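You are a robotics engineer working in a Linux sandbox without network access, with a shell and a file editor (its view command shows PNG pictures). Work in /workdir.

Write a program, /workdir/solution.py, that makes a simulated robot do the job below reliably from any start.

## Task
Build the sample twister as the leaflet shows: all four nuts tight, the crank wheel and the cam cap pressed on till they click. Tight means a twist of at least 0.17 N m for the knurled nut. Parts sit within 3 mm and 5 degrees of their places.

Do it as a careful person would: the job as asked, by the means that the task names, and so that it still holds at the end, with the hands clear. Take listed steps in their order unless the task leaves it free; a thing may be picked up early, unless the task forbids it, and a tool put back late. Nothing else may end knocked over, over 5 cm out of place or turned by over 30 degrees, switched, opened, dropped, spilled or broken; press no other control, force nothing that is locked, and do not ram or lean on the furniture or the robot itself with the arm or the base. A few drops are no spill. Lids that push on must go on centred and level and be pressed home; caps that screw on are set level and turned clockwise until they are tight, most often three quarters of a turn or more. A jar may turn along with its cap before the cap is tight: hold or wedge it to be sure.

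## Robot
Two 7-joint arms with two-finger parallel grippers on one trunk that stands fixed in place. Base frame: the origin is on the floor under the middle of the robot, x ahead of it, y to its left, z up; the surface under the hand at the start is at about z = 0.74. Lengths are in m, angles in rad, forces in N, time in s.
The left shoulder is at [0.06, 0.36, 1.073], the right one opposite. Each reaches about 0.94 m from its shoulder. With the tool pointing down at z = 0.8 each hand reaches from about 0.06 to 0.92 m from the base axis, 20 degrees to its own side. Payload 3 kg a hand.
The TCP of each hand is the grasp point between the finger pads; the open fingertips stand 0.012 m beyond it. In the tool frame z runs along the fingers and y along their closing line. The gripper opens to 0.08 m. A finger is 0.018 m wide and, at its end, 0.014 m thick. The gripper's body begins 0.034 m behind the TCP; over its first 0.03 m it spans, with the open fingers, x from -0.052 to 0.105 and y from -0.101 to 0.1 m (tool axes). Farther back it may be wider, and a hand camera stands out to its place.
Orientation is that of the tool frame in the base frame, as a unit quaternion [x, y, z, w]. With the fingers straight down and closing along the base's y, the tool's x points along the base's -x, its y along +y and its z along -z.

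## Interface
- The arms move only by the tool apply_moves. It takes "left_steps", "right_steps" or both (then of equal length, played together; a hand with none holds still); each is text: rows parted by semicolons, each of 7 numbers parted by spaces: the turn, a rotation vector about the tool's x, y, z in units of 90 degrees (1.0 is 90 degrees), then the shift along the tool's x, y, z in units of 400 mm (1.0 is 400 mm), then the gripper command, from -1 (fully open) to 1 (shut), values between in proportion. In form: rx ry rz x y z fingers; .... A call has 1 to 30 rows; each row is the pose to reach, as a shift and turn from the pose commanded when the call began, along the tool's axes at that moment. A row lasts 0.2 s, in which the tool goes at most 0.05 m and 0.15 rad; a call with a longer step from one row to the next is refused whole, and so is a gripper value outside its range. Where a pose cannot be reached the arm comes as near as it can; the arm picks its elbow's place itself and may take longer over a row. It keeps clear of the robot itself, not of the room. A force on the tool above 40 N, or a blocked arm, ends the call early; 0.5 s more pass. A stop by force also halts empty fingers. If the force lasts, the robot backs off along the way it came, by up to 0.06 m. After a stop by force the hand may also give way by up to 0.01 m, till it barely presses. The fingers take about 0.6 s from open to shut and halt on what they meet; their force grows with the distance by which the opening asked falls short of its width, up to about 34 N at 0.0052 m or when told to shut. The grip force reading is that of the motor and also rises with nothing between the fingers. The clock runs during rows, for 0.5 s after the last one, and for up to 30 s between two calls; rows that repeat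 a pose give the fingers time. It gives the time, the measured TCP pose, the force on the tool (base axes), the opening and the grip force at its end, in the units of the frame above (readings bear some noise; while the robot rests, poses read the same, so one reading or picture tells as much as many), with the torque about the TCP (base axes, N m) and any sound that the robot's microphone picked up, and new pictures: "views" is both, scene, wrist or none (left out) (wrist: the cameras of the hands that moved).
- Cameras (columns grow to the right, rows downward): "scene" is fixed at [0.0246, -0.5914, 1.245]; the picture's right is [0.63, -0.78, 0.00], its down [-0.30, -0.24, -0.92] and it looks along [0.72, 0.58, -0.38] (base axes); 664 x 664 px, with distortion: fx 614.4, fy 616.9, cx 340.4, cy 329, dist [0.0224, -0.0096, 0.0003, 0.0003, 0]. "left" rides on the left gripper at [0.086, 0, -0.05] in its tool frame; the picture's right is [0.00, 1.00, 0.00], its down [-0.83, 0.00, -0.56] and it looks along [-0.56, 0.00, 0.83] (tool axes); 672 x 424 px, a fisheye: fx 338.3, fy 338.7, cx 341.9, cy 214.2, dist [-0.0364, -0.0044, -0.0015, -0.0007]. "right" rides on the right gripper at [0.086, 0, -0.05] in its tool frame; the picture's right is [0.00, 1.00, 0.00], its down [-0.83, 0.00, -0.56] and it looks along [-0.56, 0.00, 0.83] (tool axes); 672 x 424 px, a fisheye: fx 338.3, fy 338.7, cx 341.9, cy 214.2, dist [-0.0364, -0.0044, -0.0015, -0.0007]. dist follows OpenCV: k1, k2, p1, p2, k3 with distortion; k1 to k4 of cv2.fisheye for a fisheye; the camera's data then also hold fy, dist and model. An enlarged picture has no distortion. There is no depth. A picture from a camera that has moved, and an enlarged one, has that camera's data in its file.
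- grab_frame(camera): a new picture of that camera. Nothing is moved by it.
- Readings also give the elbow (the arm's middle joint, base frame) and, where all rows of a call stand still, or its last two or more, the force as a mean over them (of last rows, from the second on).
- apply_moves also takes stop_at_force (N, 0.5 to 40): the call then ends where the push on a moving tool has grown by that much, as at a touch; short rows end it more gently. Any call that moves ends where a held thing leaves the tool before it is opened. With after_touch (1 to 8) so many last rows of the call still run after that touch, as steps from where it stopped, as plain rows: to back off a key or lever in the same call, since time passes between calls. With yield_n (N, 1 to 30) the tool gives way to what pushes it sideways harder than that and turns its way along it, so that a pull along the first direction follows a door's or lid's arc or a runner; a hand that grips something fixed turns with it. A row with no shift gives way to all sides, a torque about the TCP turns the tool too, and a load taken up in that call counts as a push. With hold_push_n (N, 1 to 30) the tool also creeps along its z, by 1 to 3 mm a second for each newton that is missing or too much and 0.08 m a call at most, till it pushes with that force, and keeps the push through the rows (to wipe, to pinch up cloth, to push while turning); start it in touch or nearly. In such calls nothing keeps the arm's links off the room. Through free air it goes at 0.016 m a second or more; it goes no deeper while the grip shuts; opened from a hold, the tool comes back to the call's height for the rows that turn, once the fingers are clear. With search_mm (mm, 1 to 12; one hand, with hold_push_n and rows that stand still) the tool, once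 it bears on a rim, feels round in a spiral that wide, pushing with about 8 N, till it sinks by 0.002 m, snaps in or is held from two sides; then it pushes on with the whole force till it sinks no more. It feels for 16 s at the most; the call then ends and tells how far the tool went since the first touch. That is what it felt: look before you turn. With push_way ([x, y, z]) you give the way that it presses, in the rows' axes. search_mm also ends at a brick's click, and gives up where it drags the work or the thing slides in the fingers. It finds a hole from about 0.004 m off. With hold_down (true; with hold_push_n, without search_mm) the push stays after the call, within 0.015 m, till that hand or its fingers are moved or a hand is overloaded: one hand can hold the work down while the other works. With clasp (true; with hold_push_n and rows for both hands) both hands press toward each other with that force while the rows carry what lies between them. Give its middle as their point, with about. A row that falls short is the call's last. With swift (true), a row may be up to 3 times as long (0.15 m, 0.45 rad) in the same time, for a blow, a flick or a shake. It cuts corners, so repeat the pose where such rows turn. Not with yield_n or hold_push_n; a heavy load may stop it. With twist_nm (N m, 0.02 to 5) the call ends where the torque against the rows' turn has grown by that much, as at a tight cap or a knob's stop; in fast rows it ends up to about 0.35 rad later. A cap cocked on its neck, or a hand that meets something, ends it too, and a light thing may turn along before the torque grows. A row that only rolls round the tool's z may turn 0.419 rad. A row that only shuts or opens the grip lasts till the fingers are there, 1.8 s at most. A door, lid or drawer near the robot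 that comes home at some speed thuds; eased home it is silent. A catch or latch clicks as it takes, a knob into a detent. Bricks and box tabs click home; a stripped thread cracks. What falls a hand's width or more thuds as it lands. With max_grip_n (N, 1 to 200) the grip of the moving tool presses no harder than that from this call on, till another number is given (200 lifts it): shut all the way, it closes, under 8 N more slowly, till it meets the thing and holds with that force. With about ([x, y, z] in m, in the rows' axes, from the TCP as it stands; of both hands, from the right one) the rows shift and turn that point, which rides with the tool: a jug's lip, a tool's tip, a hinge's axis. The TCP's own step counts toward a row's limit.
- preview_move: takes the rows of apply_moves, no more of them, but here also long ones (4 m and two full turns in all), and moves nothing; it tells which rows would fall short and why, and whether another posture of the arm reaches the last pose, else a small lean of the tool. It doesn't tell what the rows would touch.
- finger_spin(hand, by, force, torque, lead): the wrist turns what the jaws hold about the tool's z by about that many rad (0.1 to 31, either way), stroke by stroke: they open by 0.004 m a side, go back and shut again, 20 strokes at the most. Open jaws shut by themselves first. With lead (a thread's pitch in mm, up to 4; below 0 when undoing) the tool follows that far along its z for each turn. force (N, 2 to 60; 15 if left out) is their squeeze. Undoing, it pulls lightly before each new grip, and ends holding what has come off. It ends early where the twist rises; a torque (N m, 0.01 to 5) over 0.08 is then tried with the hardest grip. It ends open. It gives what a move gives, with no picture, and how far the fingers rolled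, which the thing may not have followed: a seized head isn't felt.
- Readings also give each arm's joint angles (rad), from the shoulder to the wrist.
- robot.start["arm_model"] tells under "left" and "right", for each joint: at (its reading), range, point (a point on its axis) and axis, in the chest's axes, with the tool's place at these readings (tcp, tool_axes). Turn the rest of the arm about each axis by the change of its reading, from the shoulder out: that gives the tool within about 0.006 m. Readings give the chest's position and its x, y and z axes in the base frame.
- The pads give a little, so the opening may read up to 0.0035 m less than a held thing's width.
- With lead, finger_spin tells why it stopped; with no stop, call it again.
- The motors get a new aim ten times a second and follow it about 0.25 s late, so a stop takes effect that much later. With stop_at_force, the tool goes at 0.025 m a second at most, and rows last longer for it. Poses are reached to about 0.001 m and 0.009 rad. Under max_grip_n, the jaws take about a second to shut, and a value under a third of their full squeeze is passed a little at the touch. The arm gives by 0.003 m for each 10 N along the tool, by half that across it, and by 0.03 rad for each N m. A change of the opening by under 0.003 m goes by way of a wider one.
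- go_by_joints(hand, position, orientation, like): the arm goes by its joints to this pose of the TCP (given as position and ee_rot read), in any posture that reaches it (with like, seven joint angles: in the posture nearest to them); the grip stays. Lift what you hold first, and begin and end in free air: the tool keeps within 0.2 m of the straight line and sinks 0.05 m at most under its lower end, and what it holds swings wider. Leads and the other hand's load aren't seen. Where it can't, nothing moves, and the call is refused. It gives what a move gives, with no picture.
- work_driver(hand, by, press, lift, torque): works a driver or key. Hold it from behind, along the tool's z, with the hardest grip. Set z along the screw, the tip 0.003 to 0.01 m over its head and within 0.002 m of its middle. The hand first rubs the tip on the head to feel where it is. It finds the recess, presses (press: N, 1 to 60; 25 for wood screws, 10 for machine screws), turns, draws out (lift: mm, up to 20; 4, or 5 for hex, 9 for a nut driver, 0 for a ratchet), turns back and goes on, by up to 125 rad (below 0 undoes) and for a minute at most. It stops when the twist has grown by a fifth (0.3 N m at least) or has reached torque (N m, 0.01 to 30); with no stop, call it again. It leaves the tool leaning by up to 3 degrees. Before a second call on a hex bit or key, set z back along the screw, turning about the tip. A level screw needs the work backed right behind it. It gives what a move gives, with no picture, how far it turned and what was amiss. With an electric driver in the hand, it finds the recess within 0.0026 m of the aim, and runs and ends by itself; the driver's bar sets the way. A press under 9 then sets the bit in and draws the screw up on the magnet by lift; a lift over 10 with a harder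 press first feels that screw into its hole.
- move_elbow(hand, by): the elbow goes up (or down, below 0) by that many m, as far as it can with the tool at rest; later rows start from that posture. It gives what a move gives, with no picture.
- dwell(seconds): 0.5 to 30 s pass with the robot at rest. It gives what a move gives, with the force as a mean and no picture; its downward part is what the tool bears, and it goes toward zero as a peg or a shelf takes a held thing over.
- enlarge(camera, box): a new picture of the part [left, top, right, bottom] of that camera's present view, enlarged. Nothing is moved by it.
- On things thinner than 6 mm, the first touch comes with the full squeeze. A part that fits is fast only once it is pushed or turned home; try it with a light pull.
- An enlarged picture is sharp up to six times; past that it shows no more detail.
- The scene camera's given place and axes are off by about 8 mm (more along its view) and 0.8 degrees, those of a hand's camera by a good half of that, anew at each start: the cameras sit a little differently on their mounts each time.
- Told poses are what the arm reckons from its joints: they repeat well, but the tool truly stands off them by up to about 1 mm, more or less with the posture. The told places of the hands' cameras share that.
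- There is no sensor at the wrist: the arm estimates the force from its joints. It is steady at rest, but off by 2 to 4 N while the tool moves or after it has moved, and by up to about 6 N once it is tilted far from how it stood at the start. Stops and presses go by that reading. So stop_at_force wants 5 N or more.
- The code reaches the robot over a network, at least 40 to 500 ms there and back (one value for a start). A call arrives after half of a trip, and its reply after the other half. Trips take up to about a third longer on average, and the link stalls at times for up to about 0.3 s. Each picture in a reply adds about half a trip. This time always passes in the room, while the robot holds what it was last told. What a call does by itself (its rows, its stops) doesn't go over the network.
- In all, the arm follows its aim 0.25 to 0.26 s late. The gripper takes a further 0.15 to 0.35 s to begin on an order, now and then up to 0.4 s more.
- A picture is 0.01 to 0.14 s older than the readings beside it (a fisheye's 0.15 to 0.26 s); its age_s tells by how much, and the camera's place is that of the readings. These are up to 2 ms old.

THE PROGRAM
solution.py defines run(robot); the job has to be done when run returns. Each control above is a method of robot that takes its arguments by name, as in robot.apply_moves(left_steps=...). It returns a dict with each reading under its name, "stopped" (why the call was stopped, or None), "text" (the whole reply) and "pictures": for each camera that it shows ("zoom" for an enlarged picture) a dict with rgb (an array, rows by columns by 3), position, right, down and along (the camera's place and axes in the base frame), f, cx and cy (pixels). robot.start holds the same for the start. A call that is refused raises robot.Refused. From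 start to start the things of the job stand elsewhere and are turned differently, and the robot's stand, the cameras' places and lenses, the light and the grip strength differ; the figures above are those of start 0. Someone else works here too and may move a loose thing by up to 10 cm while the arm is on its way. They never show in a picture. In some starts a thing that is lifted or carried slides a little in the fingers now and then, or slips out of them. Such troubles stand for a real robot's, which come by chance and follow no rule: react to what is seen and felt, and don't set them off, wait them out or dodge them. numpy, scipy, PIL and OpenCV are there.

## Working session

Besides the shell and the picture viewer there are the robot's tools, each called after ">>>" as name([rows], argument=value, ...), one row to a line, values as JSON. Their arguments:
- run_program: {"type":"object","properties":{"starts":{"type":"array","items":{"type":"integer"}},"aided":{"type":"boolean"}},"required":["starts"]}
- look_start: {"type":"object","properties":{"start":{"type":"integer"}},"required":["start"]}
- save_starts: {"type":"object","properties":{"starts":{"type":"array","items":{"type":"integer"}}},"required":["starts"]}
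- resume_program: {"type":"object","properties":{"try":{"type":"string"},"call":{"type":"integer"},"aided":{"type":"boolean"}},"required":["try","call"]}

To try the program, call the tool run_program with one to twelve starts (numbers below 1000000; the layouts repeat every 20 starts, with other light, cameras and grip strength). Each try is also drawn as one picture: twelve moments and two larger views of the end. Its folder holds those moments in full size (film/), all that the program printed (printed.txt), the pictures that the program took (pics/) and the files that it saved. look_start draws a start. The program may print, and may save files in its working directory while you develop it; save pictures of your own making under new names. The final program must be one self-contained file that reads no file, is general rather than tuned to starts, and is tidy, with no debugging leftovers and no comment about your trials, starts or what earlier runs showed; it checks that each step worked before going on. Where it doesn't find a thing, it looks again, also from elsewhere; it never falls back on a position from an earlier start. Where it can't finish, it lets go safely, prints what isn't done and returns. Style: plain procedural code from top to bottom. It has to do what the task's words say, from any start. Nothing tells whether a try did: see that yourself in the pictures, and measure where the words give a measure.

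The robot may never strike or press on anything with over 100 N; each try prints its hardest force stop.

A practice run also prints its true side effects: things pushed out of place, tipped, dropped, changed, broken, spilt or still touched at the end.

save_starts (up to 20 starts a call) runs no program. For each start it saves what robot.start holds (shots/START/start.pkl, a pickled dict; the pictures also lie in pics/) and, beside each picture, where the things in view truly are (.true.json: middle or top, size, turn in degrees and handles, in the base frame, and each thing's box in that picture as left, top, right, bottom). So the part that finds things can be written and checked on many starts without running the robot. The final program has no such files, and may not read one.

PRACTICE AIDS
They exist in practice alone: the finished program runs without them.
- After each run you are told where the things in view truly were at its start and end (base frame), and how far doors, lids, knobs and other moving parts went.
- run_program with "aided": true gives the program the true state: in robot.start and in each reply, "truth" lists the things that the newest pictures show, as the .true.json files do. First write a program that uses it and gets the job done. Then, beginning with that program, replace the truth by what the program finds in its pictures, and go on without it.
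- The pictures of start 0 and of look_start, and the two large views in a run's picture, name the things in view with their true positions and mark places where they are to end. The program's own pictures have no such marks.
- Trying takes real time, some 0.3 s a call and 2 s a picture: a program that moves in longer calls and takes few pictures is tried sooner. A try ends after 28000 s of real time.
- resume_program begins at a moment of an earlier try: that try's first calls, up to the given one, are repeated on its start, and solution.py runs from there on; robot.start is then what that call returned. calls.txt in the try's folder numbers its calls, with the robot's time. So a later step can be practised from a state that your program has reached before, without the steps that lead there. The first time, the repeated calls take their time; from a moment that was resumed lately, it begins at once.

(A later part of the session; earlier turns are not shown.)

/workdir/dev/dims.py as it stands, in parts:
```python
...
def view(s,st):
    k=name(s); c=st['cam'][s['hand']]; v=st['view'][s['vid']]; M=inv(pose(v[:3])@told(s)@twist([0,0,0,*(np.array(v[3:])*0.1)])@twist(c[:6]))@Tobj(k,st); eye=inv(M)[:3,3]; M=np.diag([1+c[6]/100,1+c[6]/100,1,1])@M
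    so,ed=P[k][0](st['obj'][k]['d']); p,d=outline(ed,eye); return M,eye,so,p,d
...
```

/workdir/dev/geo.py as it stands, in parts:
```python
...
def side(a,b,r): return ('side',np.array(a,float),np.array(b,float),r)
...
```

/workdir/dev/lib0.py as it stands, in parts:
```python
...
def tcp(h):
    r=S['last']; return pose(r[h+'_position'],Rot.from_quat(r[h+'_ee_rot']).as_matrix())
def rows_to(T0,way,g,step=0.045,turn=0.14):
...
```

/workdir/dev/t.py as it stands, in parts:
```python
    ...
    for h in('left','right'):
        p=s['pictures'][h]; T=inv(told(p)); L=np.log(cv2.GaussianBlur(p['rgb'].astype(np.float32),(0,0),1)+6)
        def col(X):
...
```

```bash
mkdir -p /workdir/src && cd /workdir/src && cat > a_base.py <<'E'
"""Builds the sample twister. Lengths are in mm, angles in degrees, poses are 4 x 4 matrices."""
import cv2
import numpy as np
from numpy.linalg import inv, norm
from scipy.spatial.transform import Rotation

HANDS = ("left", "right")
SIDE = {"left": 1, "right": -1}
TABLE = 740.0            # height of the bench top
BOARD = 9.0              # thickness of the boards that the parts lie on
FINGERTIP = 12.0         # the fingertips stand this far beyond the TCP
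X, Y, Z = np.eye(3)

state = {}               # the robot, its last readings and all that has been seen of the bench


# ---------------------------------------------------------------- geometry

def pose(place=(0, 0, 0), turn=None):
    T = np.eye(4)
    T[:3, 3] = place
    if turn is not None:
        T[:3, :3] = turn
    return T


def rot(axis, angle):
    return Rotation.from_euler(axis, angle, degrees=True).as_matrix()


def from_vector(v):
    return pose(v[:3], Rotation.from_rotvec(v[3:], degrees=True).as_matrix())


def to_vector(T):
    return np.r_[T[:3, 3], Rotation.from_matrix(T[:3, :3]).as_rotvec(degrees=True)]


def carry_points(T, points):
    return np.asarray(points, float) @ T[:3, :3].T + T[:3, 3]


def raised(T, height):
    return pose((0, 0, height)) @ T


def wrap(angle):
    return (angle + 180) % 360 - 180


def yaw_of(T):
    return np.degrees(np.arctan2(T[1, 0] - T[0, 1], T[0, 0] + T[1, 1]))


def hand_pose(place, yaw=0, lean=0):
    """Fingers down. At yaw 0 they close along y with the camera at -x; lean points them to +x."""
    return pose(place, rot("z", yaw) @ rot("y", -lean) @ np.diag([-1.0, 1, -1]))


def hand_yaw(T):
    return np.degrees(np.arctan2(-T[0, 1], T[1, 1]))


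# ---------------------------------------------------------------- shapes of the parts
# A shape is a list of (form, a, b, radius). Boxes and rods are solid and show all their edges,
# a core is a box without edges, a tube is a rod that shows only its flanks, and lines and rims
# are edges alone.

def piece(form, a, b, radius=0.0):
    return [(form, np.array(a, float), np.array(b, float), radius)]


def box(x0, x1, y0, y1, z0, z1, form="box"):
    return piece(form, (x0, y0, z0), (x1, y1, z1))


def post(x, y, z0, z1, radius, form="rod"):
    return piece(form, (x, y, z0), (x, y, z1), radius)


def axle(x0, x1, radius, z=0, form="rod"):
    return piece(form, (x0, 0, z), (x1, 0, z), radius)


def rim(x, y, z, radius, axis=Z):
    return piece("rim", (x, y, z), axis, radius)


def lines(*points):
    return [p for a, b in zip(points, points[1:]) for p in piece("line", a, b)]


def bearing_half(height, notch_z, notch_way):
    """A bar with two stud holes and a half-round seat in its top (-1) or bottom (1)."""
    arc = [(13.4 * np.cos(a), notch_z + notch_way * 13.4 * np.sin(a)) for a in np.linspace(0, np.pi, 11)]
    flat_z = height - notch_z
    profile = [(42, notch_z)] + arc + [(-42, notch_z), (-42, flat_z), (42, flat_z), (42, notch_z)]
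    shape = box(-10, 10, -42, 42, *sorted((flat_z, notch_z + notch_way * 13.3)), "core")
    for s in (-1, 1):
        shape += box(-10, 10, *sorted((13.3 * s, 42 * s)), 0, height, "core")
        shape += lines(*[(10 * s, y, z) for y, z in profile])
        shape += rim(0, 30 * s, height, 3.4) + rim(0, 30 * s, 0, 3.4)
        for y, z in ((42, 0), (42, height), (13.3, notch_z)):
            shape += lines((-10, y * s, z), (10, y * s, z))
    return shape


STUDS = [(x, y) for x in (60, 125) for y in (30, -30)]
STUD_TOP = 96.0
DECK = 15.0              # top of the bed's plate

SHAPES = {
    "bed": box(-145, 145, -52, 52, 0, DECK) + box(-139, -131, -48.4, 26.2, DECK, 26)
    + box(-131, -53.2, -48.4, -40.7, DECK, 26) + box(-131, -53.2, 18.6, 26.2, DECK, 26)
    + box(-17.2, -5.7, -14.5, 14.5, DECK, 39)
    + box(-53.3, -17.2, -14.5, -10.8, DECK, 23) + box(-53.3, -17.2, 10.8, 14.5, DECK, 23)
    + [p for x, y in STUDS for p in post(x, y, DECK, 95, 3, "tube") + rim(x, y, STUD_TOP, 1.9)],
    "block": bearing_half(44, 44, -1),
    "cover": bearing_half(22, 0, 1),
    "shaft": axle(-64.8, 62, 7.05) + axle(62, 77, 3.8) + axle(-80, -64.8, 1.3, form="tube")
    + axle(-41.6, -23.5, 13) + axle(23.5, 41.6, 13) + axle(-21.7, -18, 15.4) + axle(18, 21.7, 15.4),
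    "nut": post(0, 0, 5.5, 14.7, 12.2) + post(0, 0, 0, 5.5, 7, "tube") + rim(0, 0, 15.5, 3.3),
    "wheel": axle(0, 12.5, 29.05) + axle(12.5, 17.3, 7.1) + axle(12.5, 43.5, 4.9, z=-20)
    + rim(0, 0, 0, 4.2, X),
    "slide": box(-37.35, 37.35, -28.65, 28.65, 0, 35.5) + box(-30, 37.2, 11.5, 28.8, 35.5, 51.2)
    + box(-30.3, 30.3, -6.6, -3.7, 35.5, 38.5)
    + box(-30.3, -26.1, -2, 11.5, 35.5, 40.7) + box(26.1, 30.3, -2, 11.5, 35.5, 40.7)
    + post(0, -18.6, 35.5, 39.1, 9) + post(0, -18.6, 39.1, 64, 4) + rim(0, -18.6, 65.4, 2.8),
    "spring": axle(-16.5, 16.5, 9.7),
    "jaw": box(-24.75, 24.75, -6.2, 6.2, 0, 15.5),
    "lever": post(0, 0, 0, 13.4, 15) + rim(0, 0, 13.4, 4.3) + rim(0, 0, 0, 4.3)
    + piece("tube", (0, -15, 7), (0, -26, 7), 4.5) + piece("rod", (0, -26.1, 7), (0, -66.4, 7), 7),
    "cap": post(0, 0, 0, 13.5, 8.95) + rim(0, 0, 15.6, 7),
}

# The colour of each part, points inside it that show that colour, and the turn about its own z
# after which it looks the same (0 for any turn).
LOOKS = {
    "bed": ("blue", [(x, y, 14) for x in (-100, -30, 20, 90, 135) for y in (-25, 0, 38)], 360),
    "block": ("grey", [(x, y, 43) for x in (-5, 5) for y in (-38, -20, 20, 38)], 180),
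    "cover": ("grey", [(x, y, 21) for x in (-5, 5) for y in (-38, -15, 15, 38)], 180),
    "shaft": ("grey", [(x, 0, 2) for x in (-56, -33, -8, 0, 8, 33, 54)], 360),
    "nut": ("brass", [(6, 0, 11), (-6, 0, 11), (0, 6, 11), (0, -6, 11)], 0),
    "wheel": ("red", [(6, y, z) for y in (-16, 0, 16) for z in (0, 16)], 360),
    "slide": ("blue", [(x, y, 25) for x in (-30, -18, 18, 30) for y in (-24, -16)], 360),
    "spring": ("dark", [(x, y, 0) for x in (-10, 0, 10) for y in (-4, 4)], 180),
    "jaw": ("brass", [(x, 0, 9) for x in (-20, -10, 0, 10, 20)], 180),
    "lever": ("grey", [(9, 0, 12), (-9, 0, 12), (0, 9, 12), (0, -33, 8), (0, -46, 8), (0, -59, 8)], 360),
    "cap": ("dark", [(4, 0, 9), (-4, 0, 9), (0, 4, 9), (0, -4, 9)], 0),
}
AXIS_HEIGHT = {"shaft": 15.0, "wheel": 29.1, "spring": 9.6}    # these have their origin on their axis

# Log(red / green) and log(blue / green) of the materials, in a picture that is balanced for white.
TINTS = {"green": (-0.15, -0.135), "wood": (0.15, -0.32), "brass": (0.24, -0.8), "red": (0.65, -0.1),
         "blue": (-0.22, 0.18), "grey": (0.03, -0.05)}


def finger_shape(opening):
    shape = []
    for s in (-1, 1):
        shape += box(-10, 10, *sorted((s * opening / 2, s * (opening / 2 + 16))), -6, 13, "core")
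        shape += box(-12, 12, *sorted((s * (opening / 2 + 3), s * (opening / 2 + 29))), -40, -3, "core")
    return shape


def outline(shape, eye, spacing):
    """Points on the edges of a shape as seen from eye, and the edges' directions there."""
    points, ways = [], []

    def add_line(a, b):
        length = norm(b - a)
        count = max(1, int(length / spacing))
        share = 0.5 + ((np.arange(count) + 0.5) / count - 0.5) * max(0.5, 1 - 1.5 / length)
        points.append(a + share[:, None] * (b - a))
        ways.append(np.tile((b - a) / length, (count, 1)))

    def add_circle(centre, axis, radius):
        u = np.cross(axis, Z if abs(axis[2]) < 0.9 else X)
        v = np.cross(axis, u)
        angle = np.linspace(0, 2 * np.pi, max(12, int(6.3 * radius / spacing)), endpoint=False)[:, None]
        points.append(centre + radius * (np.cos(angle) * u + np.sin(angle) * v))
        ways.append(np.cos(angle) * v - np.sin(angle) * u)

    for form, a, b, radius in shape:
        if form == "line":
            add_line(a, b)
        elif form == "rim":
            add_circle(a, b, radius)
        elif form == "box":
            for i, j, k in ((0, 1, 2), (1, 2, 0), (2, 0, 1)):
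                for first, second in ((a, a), (a, b), (b, a), (b, b)):
                    start, end = a.copy(), b.copy()
                    start[j] = end[j] = first[j]
                    start[k] = end[k] = second[k]
                    add_line(start, end)
        elif form in ("rod", "tube"):
            axis = (b - a) / norm(b - a)
            out = eye - a - axis * ((eye - a) @ axis)
            if norm(out) > radius:
                cos = radius / norm(out)
                out = out / norm(out)
                for s in (-1, 1):
                    flank = radius * (cos * out + s * np.sqrt(1 - cos ** 2) * np.cross(axis, out))
                    add_line(a + flank, b + flank)
            if form == "rod":
                add_circle(a, axis, radius)
                add_circle(b, axis, radius)
    return np.vstack(points), np.vstack(ways)


def hidden(shape, points, eye, skin=0.25):
    """Which points the solids of a shape hide from eye; skin shrinks the solids."""
    rays = eye - points
    lengths = norm(rays, axis=1)
    rays = rays / lengths[:, None] + 1e-9
    covered = np.zeros(len(points), bool)
    for form, a, b, radius in shape:
        if form in ("box", "core"):
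            t0, t1 = (a + skin - points) / rays, (b - skin - points) / rays
            enter, leave = np.minimum(t0, t1).max(1), np.maximum(t0, t1).min(1)
        elif form in ("rod", "tube"):
            height = norm(b - a)
            axis = (b - a) / height
            along, speed = (points - a) @ axis, rays @ axis
            p, w = points - a - along[:, None] * axis, rays - speed[:, None] * axis
            ww, pw = (w * w).sum(1) + 1e-12, (p * w).sum(1)
            root = np.sqrt(np.maximum(pw ** 2 - ww * ((p * p).sum(1) - (radius - skin) ** 2), 0))
            t0, t1 = (skin - along) / speed, (height - skin - along) / speed
            enter = np.maximum((-pw - root) / ww, np.minimum(t0, t1))
            leave = np.minimum((-pw + root) / ww, np.maximum(t0, t1))
        else:
            continue
        covered |= (leave > np.maximum(enter, 0)) & (enter < lengths)
    return covered


E
cat > b_motion.py <<'E'
# ---------------------------------------------------------------- moving the arms

def command(control, **arguments):
    """Calls one of the robot's controls and keeps the readings that it returns."""
    reply = getattr(state["robot"], control)(**arguments)
    state["readings"].update(reply)
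    return reply


def tool(hand):
    readings = state["readings"]
    return pose(np.array(readings[hand + "_position"]) * 1000,
                Rotation.from_quat(readings[hand + "_ee_rot"]).as_matrix())


def opening(hand):
    return state["readings"][hand + "_grip_width"] * 1000


def force(hand):
    return np.array(state["readings"][hand + "_force"])


def path_rows(start, goals, step, turn):
    rows = []
    for goal in goals:
        change = to_vector(inv(start) @ goal)
        count = max(1, int(np.ceil(max(norm(change[:3]) / step, norm(change[3:]) / turn))))
        rows += [start @ from_vector(change * (i + 1) / count) for i in range(count)]
        start = goal
    return rows


def rows_text(hand, start, rows):
    fingers = 1 - state["fingers"][hand] / 40
    changes = [to_vector(inv(start) @ row) for row in rows]
    return "; ".join(" ".join(f"{v:.6f}" for v in (*c[3:] / 90, *c[:3] / 400, fingers)) for c in changes)


def move(hand, *goals, step=45.0, turn=8.0, rest=0, **options):
    """Leads the TCP through the goals, step mm and turn degrees a row. Tells why it stopped early."""
    start = tool(hand)
    rows = path_rows(start, goals, step, turn)
    rows += rows[-1:] * rest
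    for first in range(0, len(rows), 30):
        batch = rows[first:first + 30]
        reply = command("apply_moves", **{hand + "_steps": rows_text(hand, start, batch)}, **options)
        if reply["stopped"]:
            return reply["stopped"]
        start = batch[-1]
    return None


def set_fingers(hand, width, **options):
    """Opens the fingers to a width, or shuts them with 0, and returns the width that they reach."""
    state["fingers"][hand] = min(width, 80)
    move(hand, tool(hand), **options)
    return opening(hand)


def within_reach(hand, T):
    shoulder = np.array([60, 360 * SIDE[hand], 1073])
    to_wrist = carry_points(T, (0, 0, -210)) - shoulder
    along = to_wrist @ T[:3, 2]
    across = norm(to_wrist - along * T[:3, 2])
    return np.hypot(along, across - 88) < 709


E
cat > c_vision.py <<'E'
# ---------------------------------------------------------------- pictures

CAMERA = pose((86, 0, -50), np.c_[Y, (-0.8275, 0, -0.5615), (-0.5615, 0, 0.8275)])   # in the tool frame


def project(lens, points):
    """Pixels of points that are given in the camera's frame."""
    if lens.get("model") == "fisheye":
        off_axis = np.hypot(points[..., 0], points[..., 1]) + 1e-9
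        angle = np.arctan2(off_axis, points[..., 2])
        scale = angle * np.polyval([*lens["dist"][::-1], 1], angle ** 2) / off_axis
    else:
        scale = 1 / np.maximum(points[..., 2], 1e-3)
    return np.stack([lens["cx"] + lens["f"] * scale * points[..., 0],
                     lens["cy"] + lens.get("fy", lens["f"]) * scale * points[..., 1]], -1)


def take_picture(hand, centre=None, radius=None):
    """The whole view of a hand's camera, or an enlargement of the ball round centre."""
    if centre is None:
        picture = state["robot"].grab_frame(camera=hand)["pictures"][hand]
    else:
        lens = state["lens"][hand]
        point = carry_points(inv(tool(hand) @ CAMERA @ state["mount"][hand]), centre)
        size = np.array(lens["rgb"].shape[1::-1])
        half = np.clip(lens["f"] * radius / norm(point), 56, size[1] / 2)
        middle = np.clip(project(lens, point), half, size - half)
        corners = [int(v) for v in (*(middle - half), *(middle + half))]
        picture = state["robot"].enlarge(camera=hand, box=corners)["pictures"]["zoom"]
    axes = Rotation.from_matrix(np.c_[picture["right"], picture["down"], picture["along"]]).as_matrix()
    return dict(picture, hand=hand, told=pose(np.array(picture["position"]) * 1000, axes),
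                tool=tool(hand), opening=opening(hand), shift=np.zeros(3), cache={})


def camera_pose(picture):
    return pose(picture["shift"]) @ picture["told"] @ state["mount"][picture["hand"]]


def pixels_of(picture, points):
    return project(picture, carry_points(inv(camera_pose(picture)), points))


def sample(image, pixels):
    """Image values at pixels of shape (rows, columns, 2); zero outside of the image."""
    return cv2.remap(image, pixels.astype(np.float32), None, cv2.INTER_LINEAR)


def tints(picture):
    logs = np.log(cv2.GaussianBlur(picture["rgb"].astype(np.float32), (0, 0), 1.2) + 6)
    return np.dstack([logs[..., 0] - logs[..., 1], logs[..., 2] - logs[..., 1], logs[..., 1]])


def colour_mask(picture, colour):
    if "colours" not in picture["cache"]:
        balanced = tints(picture) - state["white"][picture["hand"]]
        nearest = np.argmin([norm(balanced[..., :2] - tint, axis=2) for tint in TINTS.values()], 0)
        masks = {name: nearest == i for i, name in enumerate(TINTS)}
        masks["dark"] = (masks["grey"] | (balanced[..., 2] < -0.9)) & (balanced[..., 2] < -0.25)
        picture["cache"]["colours"] = {name: mask.astype(np.float32) for name, mask in masks.items()}
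    return picture["cache"]["colours"][colour]


def gradients(picture, blur):
    """Slopes of the three colours along x and y, scaled so that 1 just stands out of the grain."""
    if blur not in picture["cache"]:
        image = cv2.GaussianBlur(np.sqrt(picture["rgb"].astype(np.float32) + 4) * 16, (0, 0), blur)
        gx, gy = (cv2.Sobel(image, cv2.CV_32F, *order) * blur / 8 for order in ((1, 0), (0, 1)))
        grain = max(1.2, 2.5 * np.median(np.sqrt((gx ** 2 + gy ** 2).sum(2))))
        picture["cache"][blur] = gx / grain, gy / grain
    return picture["cache"][blur]


# ---------------------------------------------------------------- fitting shapes to edges
# A thing is a dict with its kind, its pose, and its slack: how far a fit may shift and turn it
# along its own axes.

ON_BENCH = np.array([6, 6, 0.2, 0.1, 0.1, 6])
FREE = np.array([4, 4, 4, 4, 4, 4.0])


def new_thing(kind, T, slack=ON_BENCH):
    return {"kind": kind, "pose": T, "slack": slack}


def visible_edges(thing, picture, others, spacing):
    """Edge points of a thing that the picture can show, with the edges' directions."""
    eye = camera_pose(picture)[:3, 3]
    own_eye = carry_points(inv(thing["pose"]), eye)
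    points, ways = outline(SHAPES[thing["kind"]], own_eye, spacing)
    pixels = pixels_of(picture, carry_points(thing["pose"], points))
    inside = ((pixels > 6) & (pixels < np.array(picture["rgb"].shape[1::-1]) - 7)).all(1)
    points, ways = points[inside], ways[inside]
    shown = ~hidden(SHAPES[thing["kind"]], points, own_eye)
    screens = [(SHAPES[o["kind"]], o["pose"]) for o in others if o is not thing]
    for shape, T in screens + [(finger_shape(picture["opening"]), picture["tool"])]:
        shown &= ~hidden(shape, carry_points(inv(T) @ thing["pose"], points), carry_points(inv(T), eye), -0.3)
    return points[shown], ways[shown]


def match_edges(thing, picture, others, reach):
    """Looks across each edge point, reach mm to either side, for the three clearest edges."""
    to_camera = inv(camera_pose(picture)) @ thing["pose"]
    points, ways = visible_edges(thing, picture, others, 1.5 if reach < 2 else 2.5)
    if len(points) < 5:
        return None
    seen = carry_points(to_camera, points)
    normals = np.cross(seen, ways @ to_camera[:3, :3].T)
    normals /= norm(normals, axis=1)[:, None] + 1e-9
    pixels = project(picture, seen)
    per_mm = (project(picture, seen + 0.1 * normals) - pixels) / 0.1
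    scale = np.median(norm(per_mm, axis=1))
    reach = max(reach, 2.5 / scale)
    offsets = np.linspace(-reach, reach, 2 * int(np.clip(reach * scale, 5, 20)) + 1)
    across = (per_mm / (norm(per_mm, axis=1)[:, None] + 1e-9))[:, None, :]
    spots = pixels[:, None] + offsets[:, None] * per_mm[:, None]
    gx, gy = (sample(g, spots) for g in gradients(picture, 1.2 if reach * scale < 16 else 2.5))
    slope = norm(gx * across[..., :1] + gy * across[..., 1:], axis=2)
    slant = norm(gy * across[..., :1] - gx * across[..., 1:], axis=2)
    before, here, after = slope[:, :-2], slope[:, 1:-1], slope[:, 2:]
    clear = (here >= after) & (here > before) & (here > 1) & (here > 1.7 * slant[:, 1:-1])
    between = 0.5 * (before - after) / np.minimum(before - 2 * here + after, -1e-6)
    found = offsets[1:-1] + np.clip(between, -0.5, 0.5) * (offsets[1] - offsets[0])
    strength = np.where(clear, np.sqrt(here), 0)
    best = np.argsort(-strength * np.exp(-(found / reach) ** 2), 1)[:, :3]
    own_normals = normals @ to_camera[:3, :3]
    return {"found": np.take_along_axis(found, best, 1), "strength": np.take_along_axis(strength, best, 1),
            "reach": reach, "scale": scale, "thing": thing, "picture": picture,
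            "by_thing": np.c_[own_normals, np.radians(np.cross(points, own_normals))],
            "by_mount": -np.c_[normals, np.radians(np.cross(seen, normals))],
            "by_shift": -normals @ camera_pose(picture)[:3, :3].T}


def edge_support(matches):
    """The share of a thing's edges that lie where they should, in the least supported direction."""
    if not matches:
        return 0.0
    hits = np.concatenate([((abs(m["found"]) < max(0.55, 1.2 / m["scale"])) & (m["strength"] > 0)).any(1)
                           for m in matches])
    weights = np.vstack([m["by_thing"][:, :2] for m in matches]) ** 2
    return float(min((hits @ weights / (weights.sum(0) + 2)).min(), hits.mean()))


def fit(things, pictures, others=(), reaches=(4, 2.5, 1.2, 0.7), wobble=0.0, calibrate=False):
    """Moves the things till their edges meet those in the pictures, and notes each one's support.

    Each picture may have been taken wobble mm from its told place. With calibrate the camera's
    seat on the hand is fitted too."""
    hand = pictures[0]["hand"]
    everything = list(things) + list(others)
    guesses = [inv(thing["pose"]) for thing in things]
    mount_slack = np.array([6, 6, 10, 0.6, 0.6, 0.6]) * calibrate
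    slack = np.concatenate([t["slack"] for t in things] + [[wobble] * 3 * len(pictures), mount_slack])
    stiffness = 1 / (slack + 1e-4) ** 2
    for reach in reaches:
        rows, matches = [], []
        for i, thing in enumerate(things):
            for j, picture in enumerate(pictures):
                match = match_edges(thing, picture, everything, reach)
                if match:
                    row = np.zeros((len(match["found"]), len(slack)))
                    row[:, 6 * i:6 * i + 6] = match["by_thing"]
                    row[:, 6 * len(things) + 3 * j:][:, :3] = match["by_shift"]
                    row[:, -6:] = match["by_mount"]
                    rows.append(row)
                    matches.append(match)
        if not matches:
            break
        J = np.vstack(rows)
        found, strength = (np.vstack([m[key] for m in matches]) for key in ("found", "strength"))
        spread = np.concatenate([np.full((len(m["found"]), 1), m["reach"]) for m in matches])
        moved = np.concatenate([to_vector(g @ t["pose"]) for g, t in zip(guesses, things)]
                               + [p["shift"] for p in pictures] + [to_vector(state["mount"][hand])])
        moved[-6:] *= calibrate
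        change = np.zeros(len(slack))
        for share in (1, 0.7, 0.5, 0.4, 0.3, 0.3, 0.25, 0.25):
            near = 1 / (1 + ((found - (J @ change)[:, None]) / (share * spread)) ** 2) ** 2
            weights = 4 * near * near * strength / ((near * strength).sum(1, keepdims=True) + 1e-9)
            change = np.linalg.solve((J.T * weights.sum(1)) @ J + np.diag(stiffness),
                                     J.T @ (weights * found).sum(1) - stiffness * moved)
        for i, thing in enumerate(things):
            thing["pose"] = thing["pose"] @ from_vector(change[6 * i:6 * i + 6])
        for j, picture in enumerate(pictures):
            picture["shift"] = picture["shift"] + change[6 * len(things) + 3 * j:][:3]
        if calibrate:
            state["mount"][hand] = state["mount"][hand] @ from_vector(change[-6:])
    for thing in things:
        matches = [match_edges(thing, picture, everything, 1.2) for picture in pictures]
        thing["support"] = edge_support([m for m in matches if m])


def colour_support(thing, picture):
    colour, probes, _ = LOOKS[thing["kind"]]
    pixels = pixels_of(picture, carry_points(thing["pose"], probes))
    return float(sample(colour_mask(picture, colour), pixels[None]).mean())


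# ---------------------------------------------------------------- finding parts in a picture

def edge_maps(picture, scale):
    """For eight directions: how clear an edge across that direction is within 1.5 mm of each pixel."""
    if "edges" not in picture["cache"]:
        gx, gy = gradients(picture, 1.2)
        total = np.sqrt((gx ** 2 + gy ** 2).sum(2)) + 1e-6
        disc = cv2.getStructuringElement(cv2.MORPH_ELLIPSE, (2 * max(1, round(1.2 * scale)) + 1,) * 2)
        maps = []
        for angle in np.arange(8) * np.pi / 8:
            slope = norm(gx * np.float32(np.cos(angle)) + gy * np.float32(np.sin(angle)), axis=2)
            clear = np.clip(slope - 0.7, 0, 3) / 3 * (slope / total) ** 8
            maps.append(cv2.GaussianBlur(cv2.dilate(clear, disc), (0, 0), 0.5 * scale))
        picture["cache"]["edges"] = np.array(maps)
    return picture["cache"]["edges"]


def edge_scores(kind, T, shifts, picture):
    """How well the edges of a part at pose T fit the picture after each of the shifts."""
    to_camera = inv(camera_pose(picture))
    centre = pose(shifts.mean(0)) @ T
    eye = carry_points(inv(centre), camera_pose(picture)[:3, 3])
    points, ways = outline(SHAPES[kind], eye, 10 if kind == "bed" else 4)
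    shown = ~hidden(SHAPES[kind], points, eye)
    points, ways = points[shown], ways[shown]
    seen = carry_points(to_camera @ centre, points)
    run = project(picture, carry_points(to_camera @ centre, points + ways)) - project(picture, seen)
    direction = np.round(np.arctan2(run[:, 0], -run[:, 1]) / (np.pi / 8)).astype(int) % 8
    maps = edge_maps(picture, picture["f"] / norm(eye))
    pixels = project(picture, seen + ((shifts - shifts.mean(0)) @ to_camera[:3, :3].T)[:, None])
    pixels = np.clip(np.round(pixels), 0, np.array(maps.shape[:0:-1]) - 1).astype(int)
    return maps[direction, pixels[..., 1], pixels[..., 0]].mean(1)


def guess_poses(kind, lie, picture, centre, radius, count):
    """The likeliest poses of a part that rests as lie does (a pose above the origin of its support)."""
    colour, probes, period = LOOKS[kind]
    mask = colour_mask(picture, colour)
    steps = np.arange(-radius, radius + 1, 2.5)
    grid = np.stack(np.meshgrid(centre[0] + steps, centre[1] + steps), -1).reshape(-1, 2)
    grid = np.c_[grid, bench_height(grid)]
    probes = carry_points(lie, probes)
    span = norm(probes[:, :2], axis=1).max()
    if lie[2, 2] < 0.9:
        period = 360
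    guesses = []
    for yaw in np.arange(0, max(period, 1), min(12, 190 / span)):
        turned = pose(turn=rot("z", yaw))
        spots, misses = grid, np.zeros(len(grid))
        for probe in carry_points(turned, probes):
            pixels = np.clip(pixels_of(picture, spots + probe), 0, np.array(mask.shape[::-1]) - 1).astype(int)
            misses += 1 - mask[pixels[:, 1], pixels[:, 0]]
            keep = misses <= 0.3 * len(probes)
            spots, misses = spots[keep], misses[keep]
        tiles = (spots[:, :2] // 70) @ (1, 1000)
        for tile in np.unique(tiles):
            shifts = spots[tiles == tile]
            scores = edge_scores(kind, turned @ lie, shifts, picture) - 0.3 * misses[tiles == tile] / len(probes)
            for _ in range(3):
                best = scores.argmax()
                guesses.append((scores[best], pose(shifts[best]) @ turned @ lie))
                scores[norm(shifts - shifts[best], axis=1) < 12] = -1
    chosen = []
    for score, T in sorted(guesses, key=lambda guess: -guess[0]):
        if score > 0.15 and len(chosen) < count and not any(same_place(kind, T, c, 10, 25) for c in chosen):
            chosen.append(T)
    return chosen


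def pose_error(kind, T, goal):
    """How far and by what angle a part is off a goal, apart from turns that do not change it."""
    change = inv(goal) @ T
    period = LOOKS[kind][2]
    if kind in AXIS_HEIGHT:
        cos = abs(change[0, 0]) if kind == "spring" else change[0, 0]
    elif period == 0:
        cos = change[2, 2]
    else:
        cos = max((np.trace(change[:3, :3] @ rot("z", a)) - 1) / 2 for a in range(0, 360, period))
    return norm(change[:3, 3]), np.degrees(np.arccos(np.clip(cos, -1, 1)))


def same_place(kind, T, goal, distance, angle):
    off, turned = pose_error(kind, T, goal)
    return off < distance and turned < angle


def bench_height(points):
    """Height of the table or board under each point."""
    points = np.atleast_2d(points)[:, :2]
    heights = np.full(len(points), TABLE)
    for board in state["boards"]:
        local = carry_points(inv(board["pose"]), np.c_[points, np.zeros(len(points))])
        heights[(abs(local[:, :2]) < board["half"]).all(1)] = TABLE + BOARD
    return heights


E
```

```text
(no output)
```

```bash
cd /workdir/src && cat > d_find.py <<'E'
# ---------------------------------------------------------------- looking over the bench

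CLEAR = TABLE + 140      # with the TCP this high, an empty hand clears all that is on the bench


def travel(hand, goal, rest=0):
    """Goes up, across above everything on the bench, and down to goal."""
    here = tool(hand)
    way = [raised(T, CLEAR - T[2, 3]) for T in (here, goal) if T[2, 3] < CLEAR]
    if norm(goal[:2, 3] - here[:2, 3]) < 15 and abs(wrap(hand_yaw(goal) - hand_yaw(here))) < 8:
        way = []
    return move(hand, *way, goal, rest=rest)


def rest_pose(hand):
    return hand_pose((520, 280 * SIDE[hand], TABLE + 320))


def view_pose(centre, distance, yaw=0, lean=0):
    """The tool pose from which the camera has centre in the middle of its view."""
    turn = hand_pose((0, 0, 0), yaw, lean)
    return pose(centre - carry_points(turn @ CAMERA, (0, 0, distance))) @ turn


def look_from(hand, T, centre=None, radius=None):
    travel(hand, T, rest=3)
    return take_picture(hand, centre, radius)


def bench_map(picture, image, height):
    """An image laid flat on a level plane, 2 mm a cell, and the places of its cells."""
    cells = np.stack(np.meshgrid(np.arange(500, 960, 2.0), np.arange(-560, 600, 2.0), [height]), -1)[:, :, 0]
    return sample(image, pixels_of(picture, cells)), cells


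def balance_white(picture):
    """The green bench top is the largest and least red thing in view, so it sets the colour cast."""
    flat, _ = bench_map(picture, tints(picture), TABLE)
    flat = flat[flat[..., 2] > 3.5]
    green = np.median(flat[flat[:, 0] < np.percentile(flat[:, 0], 45)], 0)
    state["white"][picture["hand"]] = green - (*TINTS["green"], 0)


def find_boards():
    """Each hand's overview shows the wooden board on its side."""
    state["boards"] = []
    for hand, picture in state["overviews"].items():
        wood, cells = bench_map(picture, colour_mask(picture, "wood"), TABLE + BOARD)
        wood = (wood > 0.5) & (cells[..., 1] * SIDE[hand] > 0)
        wood = cv2.morphologyEx(wood.astype(np.uint8), cv2.MORPH_OPEN, np.ones((3, 3), np.uint8))
        count, labels, stats, _ = cv2.connectedComponentsWithStats(wood)
        if count > 1:
            largest = 1 + stats[1:, cv2.CC_STAT_AREA].argmax()
            middle, size, yaw = cv2.minAreaRect(cells[labels == largest][:, :2].astype(np.float32))
            state["boards"].append({"hand": hand, "pose": pose((*middle, TABLE + BOARD), rot("z", yaw)),
                                    "half": np.array(size) / 2 + 1})


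def survey_bench():
    for hand in HANDS:
        picture = look_from(hand, hand_pose((600, 220 * SIDE[hand], TABLE + 330)))
        balance_white(picture)
        state["overviews"][hand] = picture
    find_boards()


def start_up(robot):
    state.clear()
    state.update(robot=robot, readings=dict(robot.start), things=[], boards=[], overviews={}, white={},
                 mount={hand: np.eye(4) for hand in HANDS}, fingers={hand: 80.0 for hand in HANDS},
                 lens={hand: robot.start["pictures"][hand] for hand in HANDS})


E
cat > /workdir/dev/build.sh <<'E'
#!/bin/bash
# build.sh [devfile]
cd /workdir; cat src/[a-y]_*.py > solution.py
if [ -n "$1" ]; then cat dev/hooks.py "$1" >> solution.py; else cat src/z_*.py >> solution.py; fi
python3 -m py_compile solution.py && wc -l solution.py
E
chmod +x /workdir/dev/build.sh
cat > /workdir/dev/hooks.py <<'E'

import pickle, time
np.set_printoptions(precision=2, suppress=True, linewidth=200)
SHOTS = []
_take = take_picture
def take_picture(hand, centre=None, radius=None):
    p = _take(hand, centre, radius); SHOTS.append(p); return p
def truth():
    out = {}
    for cam in ('scene', 'left', 'right'):
        r = state['robot'].grab_frame(camera=cam)
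        for t in r.get('truth') or []:
            out[(t['name'], tuple(t['centre']))] = t
    return list(out.values())
def strip(p): return {k: ({} if k == 'cache' else v) for k, v in p.items()}
def dump(name='shots.pkl', **more):
    pickle.dump(dict(shots=[strip(p) for p in SHOTS], mount=state['mount'], white=state['white'], boards=state['boards'], things=state['things'], **more), open(name, 'wb'))
def report(h, tag=''):
    r = state['readings']; T = tool(h)
    print(f"{tag} t={r['t']} p={T[:3,3]} yaw={hand_yaw(T):.1f} F={r[h+'_force']} M={r[h+'_ft_torque']} w={opening(h):.1f} gf={r[h+'_grip_force']} stop={r['stopped']}", {k: v for k, v in r.items() if 'sound' in k})
E
cat > /workdir/dev/exp.py <<'E'
def run(robot):
    start_up(robot)
    survey_bench()
    for b in state['boards']: print(b['hand'], b['pose'][:2,3], b['half'], round(yaw_of(b['pose']),1))
    tr = robot.start['truth']
    bed = [t for t in tr if t['name']=='twister bed'][0]; c=np.array([bed['centre'][0]*1000,bed['centre'][1]*1000,760])
    for b in state['boards'][::-1]:
        h=b['hand']; m=b['pose'][:3,3]+(0,0,10)
        for yaw,lean,d in ((0,-10,290),(60*SIDE[h],0,270),(-60*SIDE[h],0,270)):
            look_from(h, view_pose(m,d,yaw,lean), m, 180); report(h)
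        if h=='right': travel(h,rest_pose(h))
    look_from('left', view_pose(np.array([800,50,750.]),330,0,0), (800,50,750), 220); report('left')
    look_from('left', view_pose(c,230,-30,0), c, 150); report('left')
    dump(truth=tr)
E
cd /workdir && dev/build.sh dev/exp.py
```

```text
704 solution.py
```

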